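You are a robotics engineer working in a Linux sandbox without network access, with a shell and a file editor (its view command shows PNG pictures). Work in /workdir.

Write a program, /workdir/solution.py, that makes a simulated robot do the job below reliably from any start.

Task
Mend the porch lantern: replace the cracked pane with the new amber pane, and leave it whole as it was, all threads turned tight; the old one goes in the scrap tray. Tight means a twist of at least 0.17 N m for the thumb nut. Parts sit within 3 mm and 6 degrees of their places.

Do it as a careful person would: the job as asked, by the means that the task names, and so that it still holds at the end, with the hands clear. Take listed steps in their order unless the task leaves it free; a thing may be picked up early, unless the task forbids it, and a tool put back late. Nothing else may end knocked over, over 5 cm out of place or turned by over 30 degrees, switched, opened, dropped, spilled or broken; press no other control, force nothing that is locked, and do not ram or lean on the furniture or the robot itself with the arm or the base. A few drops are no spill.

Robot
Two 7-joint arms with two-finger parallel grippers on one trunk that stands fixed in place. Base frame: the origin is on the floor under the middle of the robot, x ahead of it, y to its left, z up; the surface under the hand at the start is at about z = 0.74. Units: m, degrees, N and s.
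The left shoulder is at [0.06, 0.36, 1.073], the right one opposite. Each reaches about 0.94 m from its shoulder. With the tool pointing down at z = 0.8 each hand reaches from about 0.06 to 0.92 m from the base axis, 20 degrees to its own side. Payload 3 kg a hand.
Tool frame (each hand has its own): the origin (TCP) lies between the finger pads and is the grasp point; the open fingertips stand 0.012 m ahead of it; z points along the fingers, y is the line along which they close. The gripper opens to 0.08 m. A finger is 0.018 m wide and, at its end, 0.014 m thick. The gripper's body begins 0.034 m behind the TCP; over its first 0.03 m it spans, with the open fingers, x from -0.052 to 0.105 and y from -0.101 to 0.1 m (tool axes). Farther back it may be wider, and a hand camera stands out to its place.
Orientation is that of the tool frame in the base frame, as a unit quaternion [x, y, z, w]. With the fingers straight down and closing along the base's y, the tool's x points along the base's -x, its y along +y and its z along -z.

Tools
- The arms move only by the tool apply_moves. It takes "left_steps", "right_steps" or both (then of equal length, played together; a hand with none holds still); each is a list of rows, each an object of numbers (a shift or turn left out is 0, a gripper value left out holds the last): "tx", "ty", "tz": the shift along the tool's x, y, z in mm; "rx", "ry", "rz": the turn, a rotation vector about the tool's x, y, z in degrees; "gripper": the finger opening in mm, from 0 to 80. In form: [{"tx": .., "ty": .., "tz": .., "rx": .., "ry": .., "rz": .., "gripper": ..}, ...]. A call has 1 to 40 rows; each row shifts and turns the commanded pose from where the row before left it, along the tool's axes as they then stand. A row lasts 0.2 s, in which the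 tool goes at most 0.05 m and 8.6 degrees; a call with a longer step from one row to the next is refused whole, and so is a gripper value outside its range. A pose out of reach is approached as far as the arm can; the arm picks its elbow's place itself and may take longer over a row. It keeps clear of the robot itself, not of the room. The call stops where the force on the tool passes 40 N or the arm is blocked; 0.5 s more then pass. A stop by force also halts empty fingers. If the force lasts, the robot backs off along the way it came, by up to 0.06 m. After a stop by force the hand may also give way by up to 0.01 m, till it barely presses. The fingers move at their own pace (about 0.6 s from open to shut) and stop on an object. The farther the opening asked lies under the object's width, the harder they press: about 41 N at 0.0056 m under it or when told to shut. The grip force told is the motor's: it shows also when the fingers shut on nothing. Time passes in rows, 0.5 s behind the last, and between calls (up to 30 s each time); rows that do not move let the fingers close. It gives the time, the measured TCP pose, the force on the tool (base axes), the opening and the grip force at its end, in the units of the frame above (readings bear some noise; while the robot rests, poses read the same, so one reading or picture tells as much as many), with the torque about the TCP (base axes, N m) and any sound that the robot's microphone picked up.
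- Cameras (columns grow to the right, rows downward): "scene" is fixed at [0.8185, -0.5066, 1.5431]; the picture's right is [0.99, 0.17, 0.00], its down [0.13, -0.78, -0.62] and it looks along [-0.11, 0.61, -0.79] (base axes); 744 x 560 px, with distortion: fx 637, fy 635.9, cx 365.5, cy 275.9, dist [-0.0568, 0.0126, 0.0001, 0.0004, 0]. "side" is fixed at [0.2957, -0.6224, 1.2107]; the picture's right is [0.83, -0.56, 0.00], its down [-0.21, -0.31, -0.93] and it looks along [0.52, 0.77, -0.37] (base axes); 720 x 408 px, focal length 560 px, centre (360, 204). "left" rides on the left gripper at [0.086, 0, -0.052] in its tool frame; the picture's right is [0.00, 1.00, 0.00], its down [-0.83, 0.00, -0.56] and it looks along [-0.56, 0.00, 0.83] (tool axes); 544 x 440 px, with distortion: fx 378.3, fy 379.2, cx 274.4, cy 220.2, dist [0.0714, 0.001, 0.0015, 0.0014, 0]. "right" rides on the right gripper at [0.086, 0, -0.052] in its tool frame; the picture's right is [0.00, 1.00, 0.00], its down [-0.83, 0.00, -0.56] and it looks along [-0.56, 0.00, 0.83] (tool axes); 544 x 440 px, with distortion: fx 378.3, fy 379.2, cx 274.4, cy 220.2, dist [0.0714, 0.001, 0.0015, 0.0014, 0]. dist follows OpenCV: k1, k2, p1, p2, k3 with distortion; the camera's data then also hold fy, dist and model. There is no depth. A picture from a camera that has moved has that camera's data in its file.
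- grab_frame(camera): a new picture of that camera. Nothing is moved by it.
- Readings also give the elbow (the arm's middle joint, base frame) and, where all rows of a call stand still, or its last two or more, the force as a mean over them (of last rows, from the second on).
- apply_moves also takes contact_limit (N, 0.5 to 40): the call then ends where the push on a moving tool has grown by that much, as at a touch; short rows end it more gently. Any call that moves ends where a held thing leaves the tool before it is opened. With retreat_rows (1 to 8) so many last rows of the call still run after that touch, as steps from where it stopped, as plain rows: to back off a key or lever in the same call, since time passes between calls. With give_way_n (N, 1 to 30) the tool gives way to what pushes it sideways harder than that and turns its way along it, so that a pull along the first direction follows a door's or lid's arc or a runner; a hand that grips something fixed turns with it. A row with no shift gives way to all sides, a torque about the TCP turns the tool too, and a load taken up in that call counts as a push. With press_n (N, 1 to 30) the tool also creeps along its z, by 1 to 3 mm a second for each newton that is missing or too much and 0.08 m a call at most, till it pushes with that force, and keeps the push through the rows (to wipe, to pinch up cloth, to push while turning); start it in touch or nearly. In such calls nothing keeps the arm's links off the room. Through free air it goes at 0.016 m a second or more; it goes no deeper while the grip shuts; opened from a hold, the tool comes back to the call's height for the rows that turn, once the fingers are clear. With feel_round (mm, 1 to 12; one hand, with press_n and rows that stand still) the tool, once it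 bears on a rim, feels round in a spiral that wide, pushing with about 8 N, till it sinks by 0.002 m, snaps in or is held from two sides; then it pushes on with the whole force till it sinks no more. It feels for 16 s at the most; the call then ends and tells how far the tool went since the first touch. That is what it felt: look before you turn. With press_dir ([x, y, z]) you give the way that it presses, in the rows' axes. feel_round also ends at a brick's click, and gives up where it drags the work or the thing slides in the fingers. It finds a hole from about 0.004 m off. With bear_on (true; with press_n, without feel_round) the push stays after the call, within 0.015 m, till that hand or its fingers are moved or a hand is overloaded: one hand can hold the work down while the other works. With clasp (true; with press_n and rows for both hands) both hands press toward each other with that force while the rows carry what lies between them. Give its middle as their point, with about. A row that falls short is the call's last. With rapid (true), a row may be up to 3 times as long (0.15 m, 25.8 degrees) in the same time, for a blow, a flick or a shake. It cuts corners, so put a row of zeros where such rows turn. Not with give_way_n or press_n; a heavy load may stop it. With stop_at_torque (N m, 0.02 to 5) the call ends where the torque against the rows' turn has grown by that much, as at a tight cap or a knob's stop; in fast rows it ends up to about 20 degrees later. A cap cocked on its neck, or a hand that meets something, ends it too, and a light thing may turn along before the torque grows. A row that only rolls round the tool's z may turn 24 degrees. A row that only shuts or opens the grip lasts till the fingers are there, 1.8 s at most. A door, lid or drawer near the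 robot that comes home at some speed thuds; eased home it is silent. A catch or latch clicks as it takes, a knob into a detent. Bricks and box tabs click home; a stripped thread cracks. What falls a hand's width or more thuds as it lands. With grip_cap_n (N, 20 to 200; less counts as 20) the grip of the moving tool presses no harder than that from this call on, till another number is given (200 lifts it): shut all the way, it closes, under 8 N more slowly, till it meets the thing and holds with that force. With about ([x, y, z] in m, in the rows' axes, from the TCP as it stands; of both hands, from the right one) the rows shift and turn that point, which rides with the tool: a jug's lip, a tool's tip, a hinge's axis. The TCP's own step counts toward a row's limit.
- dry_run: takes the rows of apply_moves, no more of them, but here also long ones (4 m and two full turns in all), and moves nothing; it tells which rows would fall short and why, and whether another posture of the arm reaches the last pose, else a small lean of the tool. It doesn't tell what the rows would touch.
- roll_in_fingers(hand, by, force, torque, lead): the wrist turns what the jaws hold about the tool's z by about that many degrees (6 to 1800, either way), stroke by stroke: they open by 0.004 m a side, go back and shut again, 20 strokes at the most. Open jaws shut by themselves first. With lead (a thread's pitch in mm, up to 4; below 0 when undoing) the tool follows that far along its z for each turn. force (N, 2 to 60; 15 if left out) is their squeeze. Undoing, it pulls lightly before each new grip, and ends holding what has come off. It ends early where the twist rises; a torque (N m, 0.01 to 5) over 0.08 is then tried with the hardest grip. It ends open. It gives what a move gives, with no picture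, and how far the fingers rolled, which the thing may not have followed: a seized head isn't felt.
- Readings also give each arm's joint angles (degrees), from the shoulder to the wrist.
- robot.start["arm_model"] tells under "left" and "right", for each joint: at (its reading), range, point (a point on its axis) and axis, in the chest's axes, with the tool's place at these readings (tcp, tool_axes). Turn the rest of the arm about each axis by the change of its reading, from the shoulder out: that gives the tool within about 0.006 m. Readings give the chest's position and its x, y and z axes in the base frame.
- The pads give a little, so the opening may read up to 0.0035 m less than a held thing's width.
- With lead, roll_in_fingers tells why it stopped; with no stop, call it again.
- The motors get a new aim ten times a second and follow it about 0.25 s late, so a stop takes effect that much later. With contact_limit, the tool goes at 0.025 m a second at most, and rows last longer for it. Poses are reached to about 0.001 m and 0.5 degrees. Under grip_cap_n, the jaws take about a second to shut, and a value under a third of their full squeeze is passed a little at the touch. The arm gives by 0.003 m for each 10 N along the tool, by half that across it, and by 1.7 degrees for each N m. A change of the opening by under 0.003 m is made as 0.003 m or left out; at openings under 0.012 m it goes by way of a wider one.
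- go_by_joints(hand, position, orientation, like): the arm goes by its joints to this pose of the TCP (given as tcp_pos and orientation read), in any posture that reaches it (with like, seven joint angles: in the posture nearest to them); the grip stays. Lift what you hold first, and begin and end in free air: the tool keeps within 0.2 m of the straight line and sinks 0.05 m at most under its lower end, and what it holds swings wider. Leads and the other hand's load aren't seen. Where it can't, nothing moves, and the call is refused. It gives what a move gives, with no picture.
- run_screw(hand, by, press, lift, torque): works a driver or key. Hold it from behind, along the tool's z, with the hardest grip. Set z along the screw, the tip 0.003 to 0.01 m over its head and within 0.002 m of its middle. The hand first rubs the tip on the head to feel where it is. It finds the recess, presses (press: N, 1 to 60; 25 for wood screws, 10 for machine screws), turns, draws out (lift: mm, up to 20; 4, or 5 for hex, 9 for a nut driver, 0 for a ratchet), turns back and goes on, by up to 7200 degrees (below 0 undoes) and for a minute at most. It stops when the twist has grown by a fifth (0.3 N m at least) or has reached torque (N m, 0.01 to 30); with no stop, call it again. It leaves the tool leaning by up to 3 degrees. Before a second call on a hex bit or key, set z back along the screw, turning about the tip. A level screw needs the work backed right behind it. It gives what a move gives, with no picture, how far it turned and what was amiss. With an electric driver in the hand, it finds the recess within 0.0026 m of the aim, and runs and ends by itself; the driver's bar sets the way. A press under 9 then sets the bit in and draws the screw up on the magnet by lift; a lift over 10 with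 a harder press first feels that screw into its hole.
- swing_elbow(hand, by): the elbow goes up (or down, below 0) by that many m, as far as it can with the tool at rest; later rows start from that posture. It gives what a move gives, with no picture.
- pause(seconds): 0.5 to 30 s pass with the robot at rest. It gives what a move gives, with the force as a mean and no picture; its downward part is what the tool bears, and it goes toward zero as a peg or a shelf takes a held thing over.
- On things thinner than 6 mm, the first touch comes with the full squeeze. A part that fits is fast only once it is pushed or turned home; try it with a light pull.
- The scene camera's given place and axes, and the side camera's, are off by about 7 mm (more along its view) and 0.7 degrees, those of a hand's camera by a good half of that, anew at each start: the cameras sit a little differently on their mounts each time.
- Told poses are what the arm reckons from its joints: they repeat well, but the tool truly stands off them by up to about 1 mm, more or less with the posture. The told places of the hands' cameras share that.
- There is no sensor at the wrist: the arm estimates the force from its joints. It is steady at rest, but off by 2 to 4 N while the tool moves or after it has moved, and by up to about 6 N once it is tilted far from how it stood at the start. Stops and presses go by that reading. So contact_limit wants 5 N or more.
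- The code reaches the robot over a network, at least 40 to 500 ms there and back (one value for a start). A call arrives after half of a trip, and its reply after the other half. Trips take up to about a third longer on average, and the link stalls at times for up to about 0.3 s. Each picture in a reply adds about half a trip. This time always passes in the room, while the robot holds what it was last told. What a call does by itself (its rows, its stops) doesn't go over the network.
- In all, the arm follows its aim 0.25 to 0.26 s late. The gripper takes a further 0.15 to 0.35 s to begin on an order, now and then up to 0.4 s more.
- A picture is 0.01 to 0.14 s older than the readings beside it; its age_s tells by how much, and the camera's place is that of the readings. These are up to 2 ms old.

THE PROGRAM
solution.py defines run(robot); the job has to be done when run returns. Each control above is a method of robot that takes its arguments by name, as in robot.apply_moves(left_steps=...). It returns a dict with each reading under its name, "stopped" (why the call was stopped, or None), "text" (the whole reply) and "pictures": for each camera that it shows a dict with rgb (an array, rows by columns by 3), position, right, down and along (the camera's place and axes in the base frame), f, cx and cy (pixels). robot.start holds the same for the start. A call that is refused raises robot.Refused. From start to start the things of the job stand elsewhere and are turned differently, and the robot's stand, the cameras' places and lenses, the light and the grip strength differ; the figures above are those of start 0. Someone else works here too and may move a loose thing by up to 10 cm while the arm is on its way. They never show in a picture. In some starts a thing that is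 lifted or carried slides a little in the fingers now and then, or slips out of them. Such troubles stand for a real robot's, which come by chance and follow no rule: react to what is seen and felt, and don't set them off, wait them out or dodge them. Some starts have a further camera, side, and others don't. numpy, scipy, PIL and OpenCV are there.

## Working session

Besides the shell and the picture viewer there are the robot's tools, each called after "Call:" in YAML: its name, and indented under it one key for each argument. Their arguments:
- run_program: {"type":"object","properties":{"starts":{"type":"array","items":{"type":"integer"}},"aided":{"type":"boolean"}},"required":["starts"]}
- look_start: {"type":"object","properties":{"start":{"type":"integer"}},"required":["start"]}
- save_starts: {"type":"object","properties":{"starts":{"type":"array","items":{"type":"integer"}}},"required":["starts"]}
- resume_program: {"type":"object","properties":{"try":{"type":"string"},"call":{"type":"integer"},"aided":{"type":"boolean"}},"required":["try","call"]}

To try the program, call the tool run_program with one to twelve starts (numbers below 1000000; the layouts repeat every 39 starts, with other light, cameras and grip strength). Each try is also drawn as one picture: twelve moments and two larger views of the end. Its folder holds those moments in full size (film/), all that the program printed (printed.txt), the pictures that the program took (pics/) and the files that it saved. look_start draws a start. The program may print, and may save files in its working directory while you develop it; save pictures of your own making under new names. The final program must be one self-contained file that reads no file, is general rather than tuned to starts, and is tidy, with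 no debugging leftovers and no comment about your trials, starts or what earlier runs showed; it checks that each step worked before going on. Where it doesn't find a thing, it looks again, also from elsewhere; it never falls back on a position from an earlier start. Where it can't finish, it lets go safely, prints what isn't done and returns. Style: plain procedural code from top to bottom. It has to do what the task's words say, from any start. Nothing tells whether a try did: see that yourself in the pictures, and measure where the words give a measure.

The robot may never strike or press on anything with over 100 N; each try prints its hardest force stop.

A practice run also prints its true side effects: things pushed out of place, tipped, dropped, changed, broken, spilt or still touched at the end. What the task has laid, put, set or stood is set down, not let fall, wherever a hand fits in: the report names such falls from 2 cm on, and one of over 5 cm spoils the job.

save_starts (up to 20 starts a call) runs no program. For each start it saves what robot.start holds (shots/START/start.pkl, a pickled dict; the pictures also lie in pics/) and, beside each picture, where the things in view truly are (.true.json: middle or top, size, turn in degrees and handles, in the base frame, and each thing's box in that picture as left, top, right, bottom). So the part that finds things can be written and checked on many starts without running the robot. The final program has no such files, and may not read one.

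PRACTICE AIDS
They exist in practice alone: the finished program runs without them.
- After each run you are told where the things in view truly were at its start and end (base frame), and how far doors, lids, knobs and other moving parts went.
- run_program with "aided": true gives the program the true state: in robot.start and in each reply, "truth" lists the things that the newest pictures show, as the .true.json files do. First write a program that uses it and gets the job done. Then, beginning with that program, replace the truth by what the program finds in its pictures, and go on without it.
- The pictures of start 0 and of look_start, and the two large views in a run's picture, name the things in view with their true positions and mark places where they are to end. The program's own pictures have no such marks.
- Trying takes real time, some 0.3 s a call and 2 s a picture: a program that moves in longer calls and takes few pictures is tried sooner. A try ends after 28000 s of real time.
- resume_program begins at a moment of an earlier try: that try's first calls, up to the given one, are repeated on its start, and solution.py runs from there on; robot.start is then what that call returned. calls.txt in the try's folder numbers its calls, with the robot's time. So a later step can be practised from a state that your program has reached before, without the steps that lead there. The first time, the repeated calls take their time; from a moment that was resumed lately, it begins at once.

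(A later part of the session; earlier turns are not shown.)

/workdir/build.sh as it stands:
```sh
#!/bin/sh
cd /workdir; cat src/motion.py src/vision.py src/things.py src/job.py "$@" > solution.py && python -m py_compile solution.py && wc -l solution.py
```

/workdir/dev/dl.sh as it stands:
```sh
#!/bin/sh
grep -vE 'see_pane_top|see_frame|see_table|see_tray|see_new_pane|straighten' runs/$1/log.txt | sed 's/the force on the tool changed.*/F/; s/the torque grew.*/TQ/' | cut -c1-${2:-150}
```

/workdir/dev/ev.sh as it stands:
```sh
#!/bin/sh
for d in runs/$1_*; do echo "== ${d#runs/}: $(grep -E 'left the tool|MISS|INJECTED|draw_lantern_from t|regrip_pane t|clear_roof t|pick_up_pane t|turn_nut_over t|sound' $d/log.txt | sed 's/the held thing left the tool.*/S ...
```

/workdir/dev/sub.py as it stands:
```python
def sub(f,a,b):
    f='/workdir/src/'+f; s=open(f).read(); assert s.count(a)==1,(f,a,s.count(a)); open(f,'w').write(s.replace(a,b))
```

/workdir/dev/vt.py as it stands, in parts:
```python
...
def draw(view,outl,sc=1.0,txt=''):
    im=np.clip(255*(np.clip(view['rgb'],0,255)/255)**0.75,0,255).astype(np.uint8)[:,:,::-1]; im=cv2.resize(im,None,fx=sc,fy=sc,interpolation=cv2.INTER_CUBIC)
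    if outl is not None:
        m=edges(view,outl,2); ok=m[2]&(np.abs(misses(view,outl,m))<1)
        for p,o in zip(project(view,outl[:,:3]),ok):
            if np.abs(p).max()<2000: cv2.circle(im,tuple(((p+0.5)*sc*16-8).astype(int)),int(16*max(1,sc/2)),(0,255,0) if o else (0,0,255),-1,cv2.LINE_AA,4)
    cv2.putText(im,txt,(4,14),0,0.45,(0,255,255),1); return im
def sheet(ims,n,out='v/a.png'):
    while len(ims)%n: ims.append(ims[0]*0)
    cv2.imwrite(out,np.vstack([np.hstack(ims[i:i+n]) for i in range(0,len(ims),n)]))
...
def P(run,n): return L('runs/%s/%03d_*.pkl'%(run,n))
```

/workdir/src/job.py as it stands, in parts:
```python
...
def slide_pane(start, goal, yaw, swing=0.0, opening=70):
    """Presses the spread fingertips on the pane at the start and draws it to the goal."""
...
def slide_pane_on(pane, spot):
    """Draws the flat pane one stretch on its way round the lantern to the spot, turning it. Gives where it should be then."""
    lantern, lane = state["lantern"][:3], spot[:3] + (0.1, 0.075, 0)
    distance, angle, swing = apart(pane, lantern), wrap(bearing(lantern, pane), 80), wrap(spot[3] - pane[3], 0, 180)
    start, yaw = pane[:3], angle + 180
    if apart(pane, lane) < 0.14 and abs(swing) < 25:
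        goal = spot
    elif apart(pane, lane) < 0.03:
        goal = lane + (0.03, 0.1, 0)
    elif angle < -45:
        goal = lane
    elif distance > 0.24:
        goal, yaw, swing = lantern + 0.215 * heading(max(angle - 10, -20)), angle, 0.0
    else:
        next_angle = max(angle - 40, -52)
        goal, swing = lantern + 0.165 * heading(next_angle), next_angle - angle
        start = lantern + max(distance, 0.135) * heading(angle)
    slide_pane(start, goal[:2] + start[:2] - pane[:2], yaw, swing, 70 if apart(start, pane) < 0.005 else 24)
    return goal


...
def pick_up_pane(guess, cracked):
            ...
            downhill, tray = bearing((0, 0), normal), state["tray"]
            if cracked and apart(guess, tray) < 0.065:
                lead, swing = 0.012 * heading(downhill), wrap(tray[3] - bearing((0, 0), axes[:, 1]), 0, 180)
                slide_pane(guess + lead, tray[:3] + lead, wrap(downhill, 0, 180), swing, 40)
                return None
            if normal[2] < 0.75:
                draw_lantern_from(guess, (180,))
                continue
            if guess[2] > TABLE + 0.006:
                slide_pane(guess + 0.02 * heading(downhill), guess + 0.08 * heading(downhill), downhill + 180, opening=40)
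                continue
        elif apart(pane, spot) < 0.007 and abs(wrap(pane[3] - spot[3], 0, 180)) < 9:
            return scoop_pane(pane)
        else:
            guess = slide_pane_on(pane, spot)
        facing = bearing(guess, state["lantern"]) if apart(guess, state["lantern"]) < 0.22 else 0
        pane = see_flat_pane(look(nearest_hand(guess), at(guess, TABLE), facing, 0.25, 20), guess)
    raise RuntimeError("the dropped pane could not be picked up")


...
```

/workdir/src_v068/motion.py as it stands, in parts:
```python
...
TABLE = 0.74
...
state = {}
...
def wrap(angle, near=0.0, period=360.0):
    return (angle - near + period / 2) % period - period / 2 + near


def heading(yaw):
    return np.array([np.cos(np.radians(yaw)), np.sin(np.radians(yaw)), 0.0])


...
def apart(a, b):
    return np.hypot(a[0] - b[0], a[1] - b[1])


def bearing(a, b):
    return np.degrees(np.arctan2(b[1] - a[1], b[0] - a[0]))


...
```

View /workdir/v/a.png

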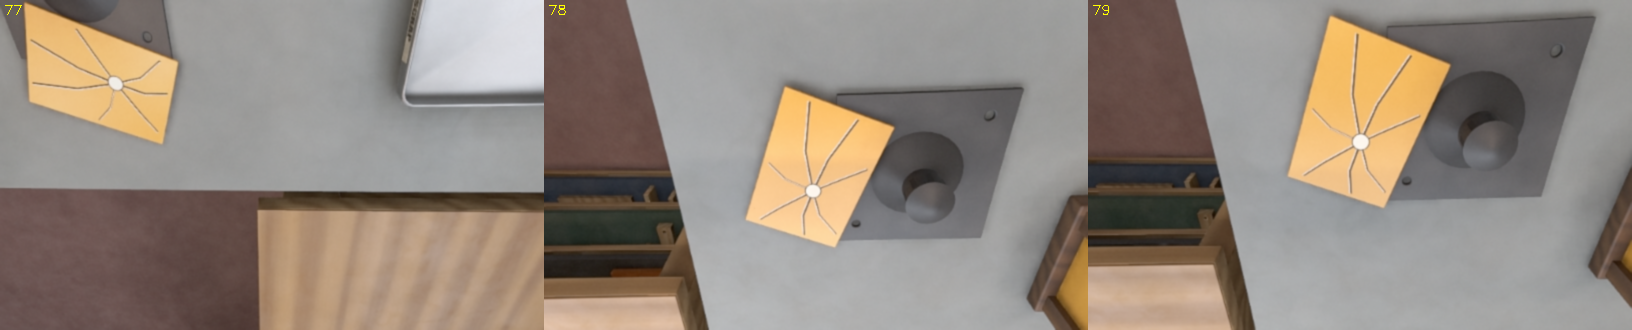

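```bash
cd /workdir && cp -r src src_v071 && python3 - <<'E'
exec(open('dev/sub.py').read())
sub('job.py','''            if guess[2] > TABLE + 0.006:
                slide_pane(guess + 0.02 * heading(downhill), guess + 0.08 * heading(downhill), downhill + 180, opening=40)
                continue
''','''            by_roof = apart(guess, state["roof"]) < 0.12
            if by_roof or guess[2] > TABLE + 0.006:
                away = bearing(state["roof"], guess) if by_roof else downhill
                goal = np.maximum(guess + 0.08 * heading(away), spot[:3] + (-0.16, 0, 0))
                slide_pane(guess + 0.02 * heading(away), goal, away + 180, opening=40)
                continue
''')
E
python3 dev/res.py 071_start116 75 'foot = pick_up_pane(array([0.5699,-0.3138,0.9106]), True)
print(foot, holding("right"))'
```

```text
1641 solution.py
call ['381', '725.2'] clock 725.1
```

Call:
resume_program:
  try: "071_start116"
  call: 381
  aided: true

```text
start 116: the program ran to its end; ended at 1042 s after 132 calls; force stops 0; side effects: lantern frame tipped; lantern frame on the floor; lantern pane1 on the floor; lantern pane3 on the floor; lantern frame was pushed out of place; lantern cracked is still touched; picture: runs/072_start116/film.png
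truly, at the start (base frame, m): amber pane middle [0.832, 0.153, 0.807], turned 16.0 degrees; amber pane middle [0.728, -0.051, 0.817], turned 0.0 degrees; amber pane middle [0.774, -0.005, 0.817], turned 90.0 degrees; amber pane middle [0.728, 0.041, 0.817], turned -180.0 degrees; lantern roof middle [0.728, -0.005, 0.905], turned -90.0 degrees; thumb nut middle [0.682, 0.041, 0.889], turned -90.0 degrees; thumb nut middle [0.774, -0.051, 0.889], turned -90.0 degrees; cracked pane middle [0.682, -0.005, 0.817], turned -90.0 degrees; scrap tray top [0.758, -0.24, 0.744], turned -90.0 degrees; scrap tray middle [0.758, -0.24, 0.752], turned -90.0 degrees; aluminum fence middle [0.748, 0.367, 0.766], turned 0.0 degrees; pine blank middle [0.748, 0.283, 0.749], turned 0.0 degrees; lantern frame middle [0.728, -0.005, 0.815], turned -90.0 degrees; stop peg middle [0.708, 0.418, 0.767], turned -90.0 degrees; peg holder middle [0.748, 0.39, 0.75], turned -90.0 degrees; stop peg middle [0.788, 0.418, 0.767], turned -90.0 degrees
truly, at the end (base frame, m): amber pane middle [0.832, 0.153, 0.807], turned 16.0 degrees; amber pane middle [0.489, -0.554, 0.054], turned -70.0 degrees; amber pane middle [0.434, -0.538, 0.101], turned -161.0 degrees; amber pane middle [0.385, -0.535, 0.056], turned 109.0 degrees; lantern roof middle [0.478, -0.008, 0.767], turned -36.0 degrees; thumb nut middle [0.489, 0.223, 0.747], turned 172.0 degrees; thumb nut middle [0.474, 0.206, 0.747], turned 179.0 degrees; cracked pane middle [0.572, -0.312, 0.872], turned -10.0 degrees; scrap tray top [0.759, -0.266, 0.744], turned -76.0 degrees; scrap tray middle [0.759, -0.266, 0.752], turned -76.0 degrees; star knob middle [0.62, 0.495, 0.752], turned 90.0 degrees; lantern leaflet middle [0.967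, -0.131, 0.873], turned -95.0 degrees
[0.    0.    0.097] True
ok
clock 1042.4 pics 17 cpu 5
```

```bash
cd /workdir && sh dev/dl.sh 072_start116 130 | head -60; python3 -c "
exec(open('dev/vt.py').read())
for n in (1,2):
    v,d,h=P('072_start116',n)
    for t in d['truth']: print(n,{k:t[k] for k in t if k in('name','centre','yaw','tilt')})
"
```

```text
> pick_up_pane t726 [0.5699 -0.3138 0.9106] True
 > find_loose_pane t737 [0.5699 -0.3138 0.9106] True
  see_loose_panes #2 ([0.4137 -0.2896 0.7444 -102.0 145.9 3.5])
  see_loose_panes #3 ([0.4137 -0.2912 0.7440 103.7 -148.1 -3.4])
  see_cracks #3 0.1159
 find_loose_pane #3 ([0.4137 -0.2912 0.7440],[-0.3422 -0.9396 -0.0094 -0.9390 0.3417 0.0391 -0.0335 0.0222 -0.9992])
 > slide_pane t743 [0.4139 -0.3112 0.7440] [0.4144 -0.3712 0.7440] 90.49
  ! t757 r [0.4140 -0.3111 0.7577] y91 w0.0403 F
 > find_loose_pane t761 [0.4137 -0.2912 0.7440] True
  see_loose_panes #4 ([0.4152 -0.3487 0.7425 -148.6 -103.1 0.5942])
  see_loose_panes #5 ([0.4144 -0.3491 0.7430 148.1 102.4 -2.2])
  see_cracks #5 0.1174
 find_loose_pane #5 ([0.4144 -0.3491 0.7430],[0.3528 0.9355 -0.0206 0.9355 -0.3531 -0.0124 -0.0188 -0.0149 -0.9997])
 see_flat_pane #6 [0.4159 -0.3488 0.7401 -20.6] q1.00 T:pane d[-0.1, 1.2] z0.741 y-110 t90
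 > slide_pane t775 [0.4159 -0.3488 0.7401] [0.4078 -0.2197] 256.8 0 70
  ! t788 r [0.4161 -0.3486 0.7554] y-103 w0.0703 F
 see_flat_pane #7 [0.4068 -0.2234 0.7401 -7.9] q1.00 T:pane d[-1.2, 0.6] z0.741 y-97 t90
 > slide_pane t799 [0.4068 -0.2234 0.8780] [0.3454 -0.0968] 427 -40 70
  ! t813 r [0.4068 -0.2245 0.7552] y67 w0.0703 F
 see_flat_pane #8 [0.3452 -0.0969 0.7400 -46.2] q1.00 T:pane d[-0.8, 0.1] z0.741 y-136 t90
 > slide_pane t820 [0.3452 -0.0969 0.8780] [0.3317 0.0152] 387 -40 70
  ! t831 r [0.3451 -0.0968 0.7554] y27 w0.0703 F
 see_flat_pane #9 [0.3299 0.0131 0.7401 -83.6] q1.00 T:pane d[-0.1, 0.1] z0.741 y-173 t90
 > slide_pane t844 [0.3299 0.0131 0.8780] [0.3913 0.1083] 347.8 -40 70
  ! t859 l [0.3292 0.0132 0.7554] y-12 w0.0699 F
 see_flat_pane #10 [0.3877 0.1092 0.7401 62.4] q1.00 T:pane d[0.7, 0.2] z0.741 y153 t90
 > slide_pane t866 [0.3877 0.1092 0.8780] [0.4966 0.1429] 308.6 -40 70
  ! t876 l [0.3881 0.1089 0.7554] y-51 w0.0699 F
 see_flat_pane #11 [0.4966 0.1435 0.7401 22.6] q1.00 T:pane d[0.6, 0.5] z0.741 y113 t90
 > slide_pane t883 [0.4966 0.1435 0.8780] [0.6017 0.1016] 268.6 -40 70
  ! t894 l [0.4975 0.1431 0.7554] y-92 w0.0699 F
 see_flat_pane #12 [0.6013 0.1038 0.7400 -16.6] q1.00 T:pane d[1.3, 0.8] z0.741 y74 t90
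 > slide_pane t903 [0.6013 0.1038 0.8780] [0.6554 0.0042] 229.1 -40 70
  ! t914 l [0.6010 0.1029 0.7554] y-131 w0.0699 F
 see_flat_pane #13 [0.6574 0.0068 0.7401 -55.6] q1.00 T:pane d[0.4, 0.8] z0.741 y35 t90
 > slide_pane t923 [0.6574 0.0068 0.8780] [0.6353 -0.1048] 189.9 -40 70
  ! t948 r [0.6579 0.0069 0.7553] y190 w0.0703 F
 see_flat_pane #14 [0.6362 -0.1029 0.7401 85.3] q1.00 T:pane d[0.2, 0.1] z0.741 y-4 t90
 > slide_pane t957 [0.6362 -0.1029 0.8780] [0.5941 -0.1521] 150.6 -22.63 70
  ! t968 r [0.6363 -0.1024 0.7555] y151 w0.0703 F
 see_flat_pane #15 [0.5948 -0.1514 0.7401 63.0] q1.00 T:pane d[-0.2, 0.6] z0.741 y-27 t90
 > slide_pane t974 [0.5948 -0.1514 0.7401] [0.5778 -0.3108] 128.3 16.99 70
  ! t984 r [0.5953 -0.1514 0.7553] y128 w0.0703 F
 see_flat_pane #16 [0.5793 -0.3090 0.7401 80.0] q1.00 T:pane d[0.3, 1.0] z0.741 y-10 t90
 > slide_pane t996 [0.5793 -0.3090 0.7401] [0.4778 -0.3858] 106.8 0.04036 70
  ! t1010 r [0.5804 -0.3090 0.7554] y107 w0.0703 F
 see_flat_pane #17 [0.4774 -0.3854 0.7401 79.9] q1.00 T:pane d[-0.6, 0.6] z0.741 y-10 t90
 > scoop_pane t1019 [0.4774 -0.3854 0.7401 79.9]
 scoop_pane #17 [0.0000 0.0000 0.0970]
pick_up_pane #17 [0.0000 0.0000 0.0970]
1 {'name': 'amber pane', 'centre': [0.832, 0.153, 0.807], 'yaw': 16.0, 'tilt': 3}
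1 {'name': 'amber pane', 'centre': [0.493, 0.023, 0.817], 'yaw': -179.0, 'tilt': 0}
1 {'name': 'amber pane', 'centre': [0.447, -0.024, 0.817], 'yaw': -89.0, 'tilt': 0}
1 {'name': 'amber pane', 'centre': [0.494, -0.069, 0.817], 'yaw': 1.0, 'tilt': 0}
1 {'name': 'lantern roof', 'centre': [0.413, -0.21, 0.767], 'yaw': 91.0, 'tilt': 0}
1 {'name': 'thumb nut', 'centre': [0.484, 0.216, 0.747], 'yaw': 179.0, 'tilt': 0}
1 {'name': 'thumb nut', 'centre': [0.429, 0.169, 0.747], 'yaw': -180.0, 'tilt': 0}
1 {'name': 'cracked pane', 'centre': [0.414, -0.292, 0.745], 'yaw': -110.0, 'tilt': 91}
1 {'name': 'scrap tray', 'yaw': -90.0}
1 {'name': 'star knob', 'centre': [0.62, 0.495, 0.752], 'yaw': 90.0, 'tilt': 0}
1 {'name': 'scrap tray', 'centre': [0.758, -0.24, 0.752], 'yaw': -90.0, 'tilt': 0}
1 {'name': 'lantern frame', 'centre': [0.493, -0.023, 0.815], 'yaw': 91.0, 'tilt': 0}
2 {'name': 'amber pane', 'centre': [0.832, 0.153, 0.807], 'yaw': 16.0, 'tilt': 3}
2 {'name': 'amber pane', 'centre': [0.493, 0.023, 0.817], 'yaw': -179.0, 'tilt': 0}
2 {'name': 'amber pane', 'centre': [0.447, -0.024, 0.817], 'yaw': -89.0, 'tilt': 0}
2 {'name': 'amber pane', 'centre': [0.494, -0.069, 0.817], 'yaw': 1.0, 'tilt': 0}
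2 {'name': 'lantern roof', 'centre': [0.413, -0.21, 0.767], 'yaw': 91.0, 'tilt': 0}
2 {'name': 'thumb nut', 'centre': [0.484, 0.216, 0.747], 'yaw': 179.0, 'tilt': 0}
2 {'name': 'thumb nut', 'centre': [0.429, 0.169, 0.747], 'yaw': -180.0, 'tilt': 0}
2 {'name': 'cracked pane', 'centre': [0.414, -0.292, 0.745], 'yaw': -110.0, 'tilt': 91}
2 {'name': 'scrap tray', 'yaw': -90.0}
2 {'name': 'scrap tray', 'centre': [0.758, -0.24, 0.752], 'yaw': -90.0, 'tilt': 0}
2 {'name': 'lantern frame', 'centre': [0.493, -0.023, 0.815], 'yaw': 91.0, 'tilt': 0}
2 {'name': 'star knob', 'centre': [0.62, 0.495, 0.752], 'yaw': 90.0, 'tilt': 0}
```

View /workdir/runs/072_start116/film.png

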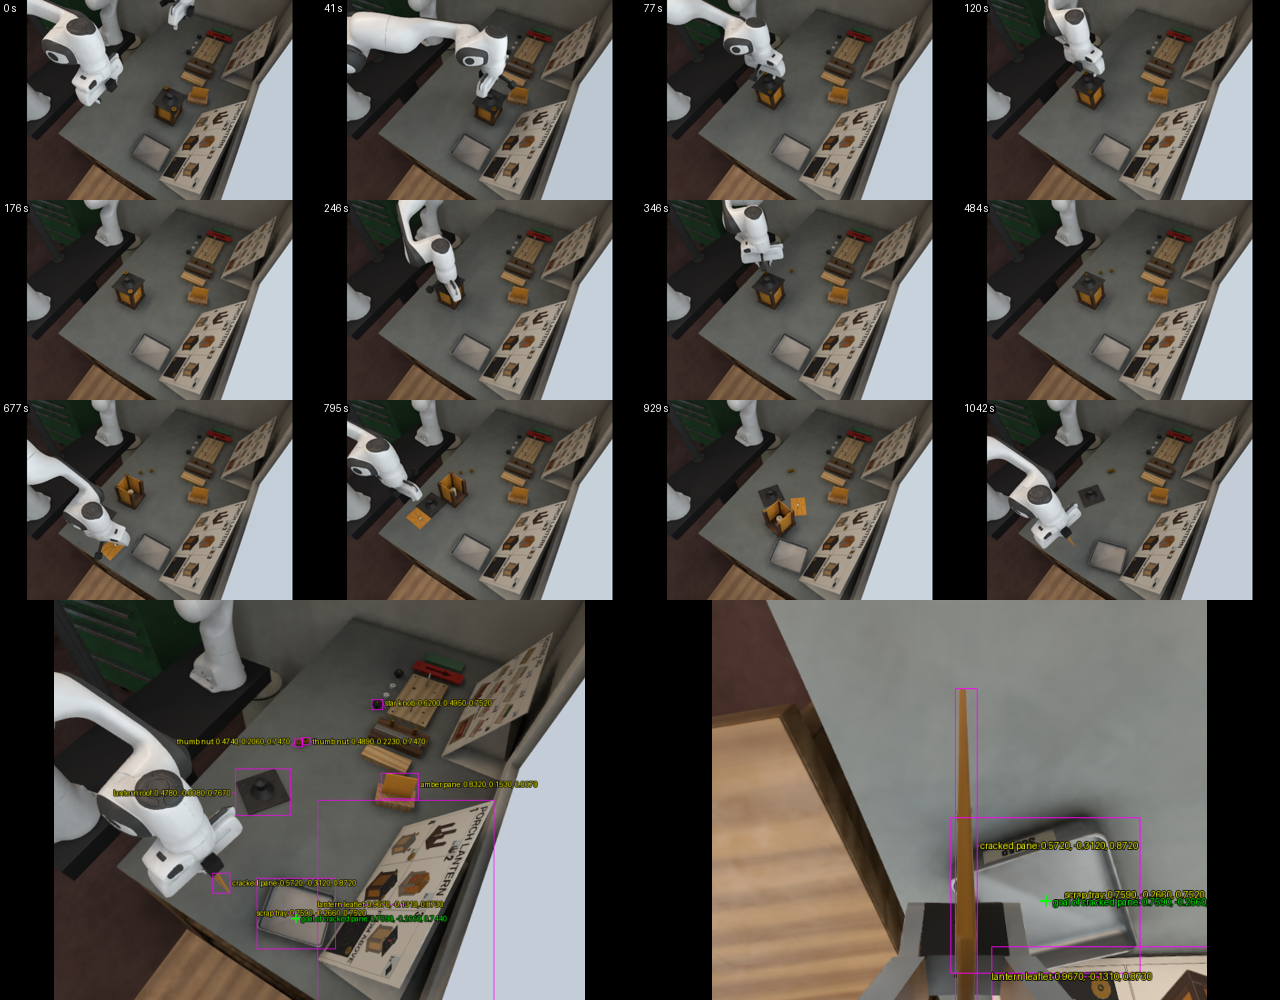

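```bash
cd /workdir && python3 - <<'E'
exec(open('dev/sub.py').read())
sub('job.py','''    distance, angle, swing = apart(pane, lantern), wrap(bearing(lantern, pane), 80), wrap(spot[3] - pane[3], 0, 180)
    start, yaw = pane[:3], angle + 180
''','''    distance, swing = apart(pane, lantern), wrap(spot[3] - pane[3], 0, 180)
    angle = wrap(bearing(lantern, pane), 0 if pane[1] < state["roof"][1] else 80)
    start, yaw = pane[:3], angle + 180
''')
E
python3 dev/res.py 071_start116 75 'foot = pick_up_pane(array([0.5699,-0.3138,0.9106]), True)
print(foot, holding("right"))'
```

```text
1642 solution.py
call ['381', '725.2'] clock 725.1
```

Call:
resume_program:
  try: "071_start116"
  call: 381
  aided: true

```text
start 116: the program ran to its end; ended at 842 s after 48 calls; force stops 0; side effects: lantern frame was pushed out of place; lantern cracked is still touched; picture: runs/073_start116/film.png
truly, at the start (base frame, m): amber pane middle [0.832, 0.153, 0.807], turned 16.0 degrees; amber pane middle [0.728, -0.051, 0.817], turned 0.0 degrees; amber pane middle [0.774, -0.005, 0.817], turned 90.0 degrees; amber pane middle [0.728, 0.041, 0.817], turned -180.0 degrees; lantern roof middle [0.728, -0.005, 0.905], turned -90.0 degrees; thumb nut middle [0.682, 0.041, 0.889], turned -90.0 degrees; thumb nut middle [0.774, -0.051, 0.889], turned -90.0 degrees; cracked pane middle [0.682, -0.005, 0.817], turned -90.0 degrees; scrap tray top [0.758, -0.24, 0.744], turned -90.0 degrees; scrap tray middle [0.758, -0.24, 0.752], turned -90.0 degrees; aluminum fence middle [0.748, 0.367, 0.766], turned 0.0 degrees; pine blank middle [0.748, 0.283, 0.749], turned 0.0 degrees; lantern frame middle [0.728, -0.005, 0.815], turned -90.0 degrees; stop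 peg middle [0.708, 0.418, 0.767], turned -90.0 degrees; peg holder middle [0.748, 0.39, 0.75], turned -90.0 degrees; stop peg middle [0.788, 0.418, 0.767], turned -90.0 degrees
truly, at the end (base frame, m): amber pane middle [0.832, 0.153, 0.807], turned 16.0 degrees; amber pane middle [0.493, 0.023, 0.817], turned -179.0 degrees; amber pane middle [0.447, -0.024, 0.817], turned -89.0 degrees; amber pane middle [0.494, -0.069, 0.817], turned 1.0 degrees; lantern roof middle [0.414, -0.201, 0.767], turned 95.0 degrees; thumb nut middle [0.484, 0.216, 0.747], turned 179.0 degrees; thumb nut middle [0.429, 0.169, 0.747], turned -180.0 degrees; cracked pane middle [0.576, -0.311, 0.873], turned 170.0 degrees; scrap tray top [0.758, -0.24, 0.744], turned -90.0 degrees; scrap tray middle [0.758, -0.24, 0.752], turned -90.0 degrees; lantern frame middle [0.493, -0.023, 0.815], turned 91.0 degrees; star knob middle [0.62, 0.495, 0.752], turned 90.0 degrees; lantern leaflet middle [0.967, -0.131, 0.873], turned -95.0 degrees
[0.    0.    0.097] True
ok
clock 842.3 pics 8 cpu 3
```

```bash
cd /workdir && ./build.sh dev/wrap.py && du -sh runs && df -h . | tail -1
```

```text
1627 solution.py
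8.8G	runs
/dev/vda        252G   11G   71G  13% /
```

Call:
run_program:
  starts: [119,120,121,122,123,124,125,126,127,128,129,130]

```text
start 119: the program ran to its end; ended at 623 s after 310 calls; force stops 0; side effects: lantern frame was pushed out of place; picture: runs/074_start119/film.png
truly, at the start (base frame, m): amber pane middle [0.672, 0.106, 0.807], turned 5.0 degrees; amber pane middle [0.778, -0.101, 0.817], turned 0.0 degrees; amber pane middle [0.778, -0.009, 0.817], turned -180.0 degrees; lantern roof middle [0.778, -0.055, 0.905], turned -90.0 degrees; thumb nut middle [0.732, -0.009, 0.889], turned -90.0 degrees; thumb nut middle [0.824, -0.101, 0.889], turned -90.0 degrees; cracked pane middle [0.732, -0.055, 0.817], turned -90.0 degrees; scrap tray top [0.808, -0.29, 0.744], turned -90.0 degrees; pane stand middle [0.672, 0.109, 0.755], turned 5.0 degrees
truly, at the end (base frame, m): amber pane middle [0.672, 0.106, 0.807], turned 5.0 degrees; lantern roof middle [0.527, -0.084, 0.91], turned 93.0 degrees; thumb nut middle [0.531, 0.191, 0.747], turned 175.0 degrees; thumb nut middle [0.49, 0.059, 0.747], turned -180.0 degrees; cracked pane middle [0.589, -0.05, 0.817], turned 92.0 degrees; scrap tray top [0.808, -0.29, 0.744], turned -90.0 degrees
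Stopped, as the lantern is not to be seen. Not done: take roof off, scrap old pane, fit new pane, put roof on, put nuts on, put lantern back
clock 622.9 pics 63 cpu 47

start 120: the program ran to its end; ended at 1462 s after 691 calls; force stops 0; side effects: none; picture: runs/074_start120/film.png
truly, at the start (base frame, m): amber pane middle [0.722, 0.176, 0.807], turned 35.0 degrees; amber pane middle [0.678, -0.001, 0.817], turned 0.0 degrees; amber pane middle [0.678, 0.091, 0.817], turned -180.0 degrees; lantern roof middle [0.678, 0.045, 0.905], turned -90.0 degrees; thumb nut middle [0.632, 0.091, 0.889], turned -90.0 degrees; thumb nut middle [0.724, -0.001, 0.889], turned -90.0 degrees; cracked pane middle [0.632, 0.045, 0.817], turned -90.0 degrees; scrap tray top [0.708, -0.19, 0.744], turned -90.0 degrees; scrap tray middle [0.708, -0.19, 0.752], turned -90.0 degrees; pane stand middle [0.72, 0.178, 0.755], turned 35.0 degrees; lantern frame middle [0.678, 0.045, 0.815], turned -90.0 degrees; pine blank middle [0.698, 0.333, 0.749], turned 0.0 degrees; aluminum fence middle [0.698, 0.417, 0.766], turned 0.0 degrees
truly, at the end (base frame, m): amber pane middle [0.632, 0.047, 0.817], turned 90.0 degrees; lantern roof middle [0.679, 0.046, 0.905], turned -90.0 degrees; thumb nut middle [0.632, 0.093, 0.889], turned 88.0 degrees; thumb nut middle [0.724, 0.001, 0.889], turned 50.0 degrees; cracked pane middle [0.725, -0.191, 0.745], turned 90.0 degrees; scrap tray top [0.708, -0.19, 0.744], turned -90.0 degrees; stop peg middle [0.658, 0.468, 0.767], turned -90.0 degrees
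The lantern is mended.
clock 1462.0 pics 114 cpu 71

start 121: the program ran to its end; ended at 1646 s after 779 calls; force stops 0; side effects: none; picture: runs/074_start121/film.png
truly, at the start (base frame, m): amber pane middle [0.705, 0.166, 0.807], turned 18.0 degrees; amber pane middle [0.728, -0.001, 0.817], turned 0.0 degrees; amber pane middle [0.728, 0.091, 0.817], turned -180.0 degrees; lantern roof middle [0.728, 0.045, 0.905], turned -90.0 degrees; thumb nut middle [0.682, 0.091, 0.889], turned -90.0 degrees; thumb nut middle [0.774, -0.001, 0.889], turned -90.0 degrees; cracked pane middle [0.682, 0.045, 0.817], turned -90.0 degrees; scrap tray top [0.758, -0.19, 0.744], turned -90.0 degrees; pane stand middle [0.704, 0.169, 0.755], turned 18.0 degrees; lantern frame middle [0.728, 0.045, 0.815], turned -90.0 degrees; pine blank middle [0.748, 0.333, 0.749], turned 0.0 degrees; aluminum fence middle [0.748, 0.417, 0.766], turned 0.0 degrees; stop peg middle [0.708, 0.468, 0.767], turned -90.0 degrees; peg holder middle [0.748, 0.44, 0.75], turned -90.0 degrees; scrap tray middle [0.758, -0.19, 0.752], turned -90.0 degrees; stop peg middle [0.788, 0.468, 0.767], turned -90.0 degrees
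truly, at the end (base frame, m): amber pane middle [0.683, 0.042, 0.817], turned 90.0 degrees; lantern roof middle [0.729, 0.043, 0.905], turned -90.0 degrees; thumb nut middle [0.683, 0.089, 0.889], turned 75.0 degrees; thumb nut middle [0.775, -0.003, 0.889], turned 56.0 degrees; cracked pane middle [0.775, -0.193, 0.745], turned 90.0 degrees; scrap tray top [0.758, -0.19, 0.744], turned -90.0 degrees; star knob middle [0.62, 0.545, 0.752], turned 90.0 degrees
The lantern is mended.
clock 1645.8 pics 130 cpu 72

start 122: the program ran to its end; ended at 1334 s after 701 calls; force stops 0; side effects: none; picture: runs/074_start122/film.png
truly, at the start (base frame, m): amber pane middle [0.755, 0.154, 0.807], turned 2.0 degrees; amber pane middle [0.678, -0.001, 0.817], turned 0.0 degrees; amber pane middle [0.724, 0.045, 0.817], turned 90.0 degrees; amber pane middle [0.678, 0.091, 0.817], turned -180.0 degrees; lantern roof middle [0.678, 0.045, 0.905], turned -90.0 degrees; thumb nut middle [0.632, 0.091, 0.889], turned -90.0 degrees; thumb nut middle [0.724, -0.001, 0.889], turned -90.0 degrees; cracked pane middle [0.632, 0.045, 0.817], turned -90.0 degrees; scrap tray top [0.708, -0.19, 0.744], turned -90.0 degrees; aluminum fence middle [0.698, 0.417, 0.766], turned 0.0 degrees; pine blank middle [0.698, 0.333, 0.749], turned 0.0 degrees; stop peg middle [0.658, 0.468, 0.767], turned -90.0 degrees; peg holder middle [0.698, 0.44, 0.75], turned -90.0 degrees; stop peg middle [0.738, 0.468, 0.767], turned -90.0 degrees; star knob middle [0.57, 0.545, 0.752], turned 90.0 degrees; pane stand middle [0.755, 0.157, 0.755], turned 2.0 degrees
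truly, at the end (base frame, m): amber pane middle [0.632, 0.046, 0.817], turned 90.0 degrees; amber pane middle [0.724, 0.047, 0.817], turned 90.0 degrees; amber pane middle [0.678, 0.093, 0.817], turned -180.0 degrees; lantern roof middle [0.678, 0.047, 0.905], turned -90.0 degrees; thumb nut middle [0.632, 0.092, 0.889], turned 99.0 degrees; thumb nut middle [0.724, 0.0, 0.889], turned 50.0 degrees; cracked pane middle [0.725, -0.19, 0.745], turned 90.0 degrees; scrap tray top [0.708, -0.19, 0.744], turned -90.0 degrees
The lantern is mended.
clock 1334.2 pics 116 cpu 70

start 123: the program ran to its end; ended at 1293 s after 698 calls; force stops 0; side effects: none; picture: runs/074_start123/film.png
truly, at the start (base frame, m): amber pane middle [0.831, 0.263, 0.807], turned 2.0 degrees; amber pane middle [0.778, 0.049, 0.817], turned 0.0 degrees; amber pane middle [0.778, 0.141, 0.817], turned -180.0 degrees; lantern roof middle [0.778, 0.095, 0.905], turned -90.0 degrees; thumb nut middle [0.732, 0.141, 0.889], turned -90.0 degrees; thumb nut middle [0.824, 0.049, 0.889], turned -90.0 degrees; cracked pane middle [0.732, 0.095, 0.817], turned -90.0 degrees; scrap tray top [0.808, -0.14, 0.744], turned -90.0 degrees; scrap tray middle [0.808, -0.14, 0.752], turned -90.0 degrees; lantern frame middle [0.778, 0.095, 0.815], turned -90.0 degrees; pane stand middle [0.83, 0.266, 0.755], turned 2.0 degrees; pine blank middle [0.798, 0.383, 0.749], turned 0.0 degrees; aluminum fence middle [0.798, 0.467, 0.766], turned 0.0 degrees
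truly, at the end (base frame, m): amber pane middle [0.732, 0.094, 0.817], turned 91.0 degrees; amber pane middle [0.777, 0.142, 0.817], turned -179.0 degrees; lantern roof middle [0.778, 0.095, 0.905], turned -90.0 degrees; thumb nut middle [0.731, 0.141, 0.889], turned 77.0 degrees; thumb nut middle [0.824, 0.05, 0.889], turned 58.0 degrees; cracked pane middle [0.825, -0.141, 0.745], turned 90.0 degrees; scrap tray top [0.808, -0.14, 0.744], turned -90.0 degrees; star knob middle [0.67, 0.595, 0.752], turned 90.0 degrees
The lantern is mended.
clock 1293.0 pics 114 cpu 71

start 124: the program ran to its end; ended at 1205 s after 690 calls; force stops 0; side effects: none; picture: runs/074_start124/film.png
truly, at the start (base frame, m): amber pane middle [0.766, 0.242, 0.807], turned 3.0 degrees; amber pane middle [0.678, -0.001, 0.817], turned 0.0 degrees; amber pane middle [0.678, 0.091, 0.817], turned -180.0 degrees; lantern roof middle [0.678, 0.045, 0.905], turned -90.0 degrees; thumb nut middle [0.632, 0.091, 0.889], turned -90.0 degrees; thumb nut middle [0.724, -0.001, 0.889], turned -90.0 degrees; cracked pane middle [0.632, 0.045, 0.817], turned -90.0 degrees; scrap tray top [0.708, -0.19, 0.744], turned -90.0 degrees; scrap tray middle [0.708, -0.19, 0.752], turned -90.0 degrees; lantern frame middle [0.678, 0.045, 0.815], turned -90.0 degrees; pine blank middle [0.698, 0.333, 0.749], turned 0.0 degrees; aluminum fence middle [0.698, 0.417, 0.766], turned 0.0 degrees; lantern leaflet middle [0.917, -0.053, 0.873], turned -86.0 degrees
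truly, at the end (base frame, m): amber pane middle [0.633, 0.045, 0.817], turned 90.0 degrees; amber pane middle [0.679, -0.002, 0.817], turned 0.0 degrees; amber pane middle [0.679, 0.091, 0.817], turned 180.0 degrees; lantern roof middle [0.679, 0.044, 0.905], turned -90.0 degrees; thumb nut middle [0.633, 0.091, 0.889], turned 69.0 degrees; thumb nut middle [0.725, -0.002, 0.889], turned 50.0 degrees; cracked pane middle [0.725, -0.19, 0.745], turned 90.0 degrees; scrap tray top [0.708, -0.19, 0.744], turned -90.0 degrees; star knob middle [0.57, 0.545, 0.752], turned 90.0 degrees; stop peg middle [0.658, 0.468, 0.767], turned -90.0 degrees
The lantern is mended.
clock 1204.5 pics 114 cpu 68

start 125: the program ran to its end; ended at 1543 s after 717 calls; force stops 0; side effects: none; picture: runs/074_start125/film.png
truly, at the start (base frame, m): amber pane middle [0.652, 0.191, 0.807], turned -16.0 degrees; amber pane middle [0.678, -0.051, 0.817], turned 0.0 degrees; amber pane middle [0.678, 0.041, 0.817], turned -180.0 degrees; lantern roof middle [0.678, -0.005, 0.905], turned -90.0 degrees; thumb nut middle [0.632, 0.041, 0.889], turned -90.0 degrees; thumb nut middle [0.724, -0.051, 0.889], turned -90.0 degrees; cracked pane middle [0.632, -0.005, 0.817], turned -90.0 degrees; scrap tray top [0.708, -0.24, 0.744], turned -90.0 degrees; pane stand middle [0.653, 0.194, 0.755], turned -16.0 degrees; scrap tray middle [0.708, -0.24, 0.752], turned -90.0 degrees; pine blank middle [0.698, 0.283, 0.749], turned 0.0 degrees; aluminum fence middle [0.698, 0.367, 0.766], turned 0.0 degrees; stop peg middle [0.658, 0.418, 0.767], turned -90.0 degrees; star knob middle [0.57, 0.495, 0.752], turned 90.0 degrees; peg holder middle [0.698, 0.39, 0.75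], turned -90.0 degrees; lantern frame middle [0.678, -0.005, 0.815], turned -90.0 degrees
truly, at the end (base frame, m): amber pane middle [0.631, -0.005, 0.817], turned 90.0 degrees; amber pane middle [0.678, -0.051, 0.817], turned 0.0 degrees; amber pane middle [0.677, 0.042, 0.817], turned -180.0 degrees; lantern roof middle [0.678, -0.005, 0.905], turned -90.0 degrees; thumb nut middle [0.631, 0.041, 0.889], turned 79.0 degrees; thumb nut middle [0.724, -0.05, 0.889], turned 51.0 degrees; cracked pane middle [0.725, -0.239, 0.745], turned 90.0 degrees; scrap tray top [0.708, -0.24, 0.744], turned -90.0 degrees; star knob middle [0.57, 0.495, 0.752], turned 90.0 degrees
The lantern is mended.
clock 1543.0 pics 116 cpu 81

start 126: the program ran to its end; ended at 1203 s after 709 calls; force stops 0; side effects: none; picture: runs/074_start126/film.png
truly, at the start (base frame, m): amber pane middle [0.727, 0.18, 0.807], turned 26.0 degrees; amber pane middle [0.678, -0.001, 0.817], turned 0.0 degrees; amber pane middle [0.678, 0.091, 0.817], turned -180.0 degrees; lantern roof middle [0.678, 0.045, 0.905], turned -90.0 degrees; thumb nut middle [0.632, 0.091, 0.889], turned -90.0 degrees; thumb nut middle [0.724, -0.001, 0.889], turned -90.0 degrees; cracked pane middle [0.632, 0.045, 0.817], turned -90.0 degrees; scrap tray top [0.708, -0.19, 0.744], turned -90.0 degrees; aluminum fence middle [0.698, 0.417, 0.766], turned 0.0 degrees; pine blank middle [0.698, 0.333, 0.749], turned 0.0 degrees; stop peg middle [0.658, 0.468, 0.767], turned -90.0 degrees; peg holder middle [0.698, 0.44, 0.75], turned -90.0 degrees; stop peg middle [0.738, 0.468, 0.767], turned -90.0 degrees; scrap tray middle [0.708, -0.19, 0.752], turned -90.0 degrees; pane stand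 middle [0.725, 0.182, 0.755], turned 26.0 degrees; star knob middle [0.57, 0.545, 0.752], turned 90.0 degrees
truly, at the end (base frame, m): amber pane middle [0.631, 0.047, 0.817], turned 90.0 degrees; amber pane middle [0.677, 0.0, 0.817], turned 0.0 degrees; lantern roof middle [0.678, 0.046, 0.905], turned -90.0 degrees; thumb nut middle [0.631, 0.093, 0.889], turned 70.0 degrees; thumb nut middle [0.723, 0.0, 0.889], turned 35.0 degrees; cracked pane middle [0.725, -0.191, 0.745], turned 90.0 degrees; scrap tray top [0.708, -0.19, 0.744], turned -90.0 degrees; star knob middle [0.57, 0.545, 0.752], turned 90.0 degrees
The lantern is mended.
clock 1203.0 pics 114 cpu 67

start 127: the program ran to its end; ended at 1360 s after 705 calls; force stops 0; side effects: none; picture: runs/074_start127/film.png
truly, at the start (base frame, m): amber pane middle [0.828, 0.26, 0.807], turned 1.0 degrees; amber pane middle [0.778, 0.049, 0.817], turned 0.0 degrees; amber pane middle [0.778, 0.141, 0.817], turned -180.0 degrees; lantern roof middle [0.778, 0.095, 0.905], turned -90.0 degrees; thumb nut middle [0.732, 0.141, 0.889], turned -90.0 degrees; thumb nut middle [0.824, 0.049, 0.889], turned -90.0 degrees; cracked pane middle [0.732, 0.095, 0.817], turned -90.0 degrees; scrap tray top [0.808, -0.14, 0.744], turned -90.0 degrees
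truly, at the end (base frame, m): amber pane middle [0.732, 0.095, 0.817], turned 90.0 degrees; amber pane middle [0.778, 0.142, 0.817], turned -180.0 degrees; lantern roof middle [0.779, 0.095, 0.905], turned -90.0 degrees; thumb nut middle [0.732, 0.141, 0.889], turned 74.0 degrees; thumb nut middle [0.824, 0.049, 0.889], turned 46.0 degrees; cracked pane middle [0.825, -0.141, 0.745], turned 90.0 degrees; scrap tray top [0.808, -0.14, 0.744], turned -90.0 degrees; star knob middle [0.67, 0.595, 0.752], turned 90.0 degrees
The lantern is mended.
clock 1360.4 pics 114 cpu 68

start 128: the program ran to its end; ended at 1288 s after 689 calls; force stops 0; side effects: none; picture: runs/074_start128/film.png
truly, at the start (base frame, m): amber pane middle [0.801, 0.171, 0.807], turned -28.0 degrees; amber pane middle [0.678, -0.001, 0.817], turned 0.0 degrees; amber pane middle [0.724, 0.045, 0.817], turned 90.0 degrees; amber pane middle [0.678, 0.091, 0.817], turned -180.0 degrees; lantern roof middle [0.678, 0.045, 0.905], turned -90.0 degrees; thumb nut middle [0.632, 0.091, 0.889], turned -90.0 degrees; thumb nut middle [0.724, -0.001, 0.889], turned -90.0 degrees; cracked pane middle [0.632, 0.045, 0.817], turned -90.0 degrees; scrap tray top [0.708, -0.19, 0.744], turned -90.0 degrees; scrap tray middle [0.708, -0.19, 0.752], turned -90.0 degrees; aluminum fence middle [0.698, 0.417, 0.766], turned 0.0 degrees; pine blank middle [0.698, 0.333, 0.749], turned 0.0 degrees; stop peg middle [0.658, 0.468, 0.767], turned -90.0 degrees; lantern leaflet middle [0.938, -0.124, 0.873], turned -89.0 degrees; lantern frame middle [0.678, 0.045, 0.815], turned -90.0 degrees; peg holder middle [0.698, 0.44, 0.75], turned -90.0 degrees
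truly, at the end (base frame, m): amber pane middle [0.632, 0.045, 0.817], turned 90.0 degrees; amber pane middle [0.679, -0.001, 0.817], turned 0.0 degrees; amber pane middle [0.724, 0.046, 0.817], turned 90.0 degrees; amber pane middle [0.678, 0.092, 0.817], turned -180.0 degrees; lantern roof middle [0.679, 0.045, 0.905], turned -90.0 degrees; thumb nut middle [0.632, 0.091, 0.889], turned 96.0 degrees; thumb nut middle [0.725, 0.0, 0.889], turned 91.0 degrees; cracked pane middle [0.725, -0.19, 0.745], turned 90.0 degrees; scrap tray top [0.708, -0.19, 0.744], turned -90.0 degrees; star knob middle [0.57, 0.545, 0.752], turned 90.0 degrees; stop peg middle [0.658, 0.468, 0.767], turned -90.0 degrees
The lantern is mended.
clock 1287.7 pics 114 cpu 70

start 129: the program ran to its end; ended at 1301 s after 721 calls; force stops 0; side effects: none; picture: runs/074_start129/film.png
truly, at the start (base frame, m): amber pane middle [0.712, 0.105, 0.807], turned -2.0 degrees; amber pane middle [0.728, -0.101, 0.817], turned 0.0 degrees; amber pane middle [0.774, -0.055, 0.817], turned 90.0 degrees; amber pane middle [0.728, -0.009, 0.817], turned -180.0 degrees; lantern roof middle [0.728, -0.055, 0.905], turned -90.0 degrees; thumb nut middle [0.682, -0.009, 0.889], turned -90.0 degrees; thumb nut middle [0.774, -0.101, 0.889], turned -90.0 degrees; cracked pane middle [0.682, -0.055, 0.817], turned -90.0 degrees; scrap tray top [0.758, -0.29, 0.744], turned -90.0 degrees; scrap tray middle [0.758, -0.29, 0.752], turned -90.0 degrees; lantern frame middle [0.728, -0.055, 0.815], turned -90.0 degrees; pane stand middle [0.712, 0.108, 0.755], turned -2.0 degrees; aluminum fence middle [0.748, 0.317, 0.766], turned 0.0 degrees; pine blank middle [0.748, 0.233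, 0.749], turned 0.0 degrees; stop peg middle [0.708, 0.368, 0.767], turned -90.0 degrees; peg holder middle [0.748, 0.34, 0.75], turned -90.0 degrees
truly, at the end (base frame, m): amber pane middle [0.682, -0.054, 0.817], turned 89.0 degrees; amber pane middle [0.727, -0.1, 0.817], turned 0.0 degrees; amber pane middle [0.774, -0.054, 0.817], turned 89.0 degrees; amber pane middle [0.728, -0.007, 0.817], turned 179.0 degrees; lantern roof middle [0.727, -0.054, 0.905], turned -90.0 degrees; thumb nut middle [0.682, -0.007, 0.889], turned 113.0 degrees; thumb nut middle [0.773, -0.1, 0.889], turned 72.0 degrees; cracked pane middle [0.775, -0.289, 0.745], turned 90.0 degrees; scrap tray top [0.758, -0.29, 0.744], turned -90.0 degrees; star knob middle [0.62, 0.445, 0.752], turned 90.0 degrees
The lantern is mended.
clock 1300.8 pics 113 cpu 66

start 130: the program ran to its end; ended at 1324 s after 701 calls; force stops 0; side effects: none; picture: runs/074_start130/film.png
truly, at the start (base frame, m): amber pane middle [0.676, 0.179, 0.807], turned -28.0 degrees; amber pane middle [0.728, -0.001, 0.817], turned 0.0 degrees; amber pane middle [0.728, 0.091, 0.817], turned -180.0 degrees; lantern roof middle [0.728, 0.045, 0.905], turned -90.0 degrees; thumb nut middle [0.682, 0.091, 0.889], turned -90.0 degrees; thumb nut middle [0.774, -0.001, 0.889], turned -90.0 degrees; cracked pane middle [0.682, 0.045, 0.817], turned -90.0 degrees; scrap tray top [0.758, -0.19, 0.744], turned -90.0 degrees; pane stand middle [0.678, 0.181, 0.755], turned -28.0 degrees; scrap tray middle [0.758, -0.19, 0.752], turned -90.0 degrees; lantern frame middle [0.728, 0.045, 0.815], turned -90.0 degrees; pine blank middle [0.748, 0.333, 0.749], turned 0.0 degrees; aluminum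 fence middle [0.748, 0.417, 0.766], turned 0.0 degrees
truly, at the end (base frame, m): amber pane middle [0.682, 0.043, 0.817], turned 90.0 degrees; amber pane middle [0.728, 0.09, 0.817], turned -180.0 degrees; lantern roof middle [0.728, 0.044, 0.905], turned -90.0 degrees; thumb nut middle [0.682, 0.089, 0.889], turned 95.0 degrees; thumb nut middle [0.774, -0.002, 0.889], turned 84.0 degrees; cracked pane middle [0.775, -0.189, 0.745], turned 90.0 degrees; scrap tray top [0.758, -0.19, 0.744], turned -90.0 degrees
The lantern is mended.
clock 1323.9 pics 113 cpu 64
```

```bash
cd /workdir && sh dev/ev.sh 074; sh dev/dl.sh 074_start119 130 | sed -n '/take_nuts_off/,$p' | head -90
```

```text
== 074_start119:  ! t522 l [0.4867 0.0799 0.9603] y23 w0.0 SLIP; > clear_roof t524; ! t570 r [0.5009 -0.1470 0.9604] y66 w0.0 SLIP; > draw_lantern_from t582 [0.5002 -0.1472 0.7400 -178.0] (0,;
== 074_start120: 
== 074_start121:  ! t1184 l [0.4857 0.2194 0.9597] y-31 w0.0 SLIP; > clear_roof t1184;
== 074_start122: 
== 074_start123: 
== 074_start124: 
== 074_start125: 
== 074_start126: 
== 074_start127: 
== 074_start128: 
== 074_start129: 
== 074_start130: 
> take_nuts_off t197
 see_roof #33 [0.5437 -0.0514 0.8782 -179.9] q0.90
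 free_place #34 [0.5319 0.1900]
 > unscrew t216 0
  see_nut #35 [0.5897 -0.0971 0.8960 42.2] q0.48
  grasp ok t231 [0.5893 -0.0977 0.9012] w0.023
  spin 60 of 60 Tz -0.200 > 0.080 Fz 5.7
  > lantern_turn t236
   see_roof #36 [0.5437 -0.0519 0.8779 -179.8] q0.90
  lantern_turn #36 0.1165
  see_nut #37 [0.5898 -0.0973 0.8960 16.9] q0.46
  grasp ok t262 [0.5900 -0.0973 0.9014] w0.0216
  > run_nut t262 [0.5898 -0.0973 0.9015] 1960
   ! t264 l [0.5899 -0.0976 0.9016] y-177 w0.0216 TQ
   ! t295 l [0.5893 -0.0967 0.9035] y13 w0.0216 TQ
  run_nut #37 [0.5898 -0.0973 0.9035]
  > lift_nut_off t338 [0.5898 -0.0973 0.9035]
   see_stud #38 [0.5897 -0.0985 0.8910]
  ! t371 l [0.5319 0.1900 0.7556] y-0 w0.0228 F
 set_down #38 True
 see_roof #39 [0.5422 -0.0535 0.8781 -177.4] q0.92
 free_place #40 [0.4819 0.1380]
 > unscrew t380 1
  see_nut #41 [0.4940 -0.0099 0.8960 31.4] q0.67
  grasp ok t397 [0.4946 -0.0103 0.9007] w0.0228
  spin 60 of 60 Tz -0.120 > -0.010 Fz 11.0
  > lantern_turn t401
   see_roof #42 [0.5423 -0.0535 0.8777 -177.6] q0.93
  lantern_turn #42 -0.2108
  see_nut #43 [0.4947 -0.0094 0.8960 34.5] q0.58
  grasp ok t429 [0.4951 -0.0092 0.9012] w0.0216
  > run_nut t429 [0.4947 -0.0094 0.9015] 1960
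   ! t475 l [0.4953 -0.0094 0.9042] y-62 w0.023 TQ
  run_nut #43 [0.4947 -0.0094 0.9035]
  > lift_nut_off t503 [0.4947 -0.0094 0.9035]
   see_stud #44 [0.4949 -0.0090 0.8910]
  ! t522 l [0.4867 0.0799 0.9603] y23 w0.0 the held thing left the tool; the commanded pose is 
 set_down #44 False
 > clear_roof t524
  see_roof #45 [0.5432 -0.0524 0.8782 -178.0] q0.93
  see_nuts_on #46 ()
  see_nuts_on #47 ()
  see_nuts_on #48 ()
> take_roof_off t536
 see_roof #49 [0.5422 -0.0510 0.8780 -178.0] q0.92
 free_place #50 [0.4619 -0.2350]
 > park_roof t550 [0.4619 -0.2350]
  see_roof #51 [0.5420 -0.0508 0.8782 -178.0] q0.91
  see_roof #52 [0.5423 -0.0510 0.8781 -178.1] q0.92
  grasp ok t566 [0.5422 -0.0512 0.9164] w0.0328
   ! t570 r [0.5009 -0.1470 0.9604] y66 w0.0 the held thing left the tool; the commanded pose is 
  set_down #52 False
  see_roof #53 None q0.53
  see_roof #54 None q0.39
  > draw_lantern_from t582 [0.5002 -0.1472 0.7400 -178.0] (0,90,180,270)
> withdraw t616
```

```bash
cd /workdir && python3 -c "
exec(open('dev/vt.py').read())
ims=[]
for n in (53,54,55,56,57,59):
    v,d,h=P('074_start119',n); ims.append(draw(v,None,0.9,str(n)))
sheet(ims,3)
"
```

```text
(no output)
```

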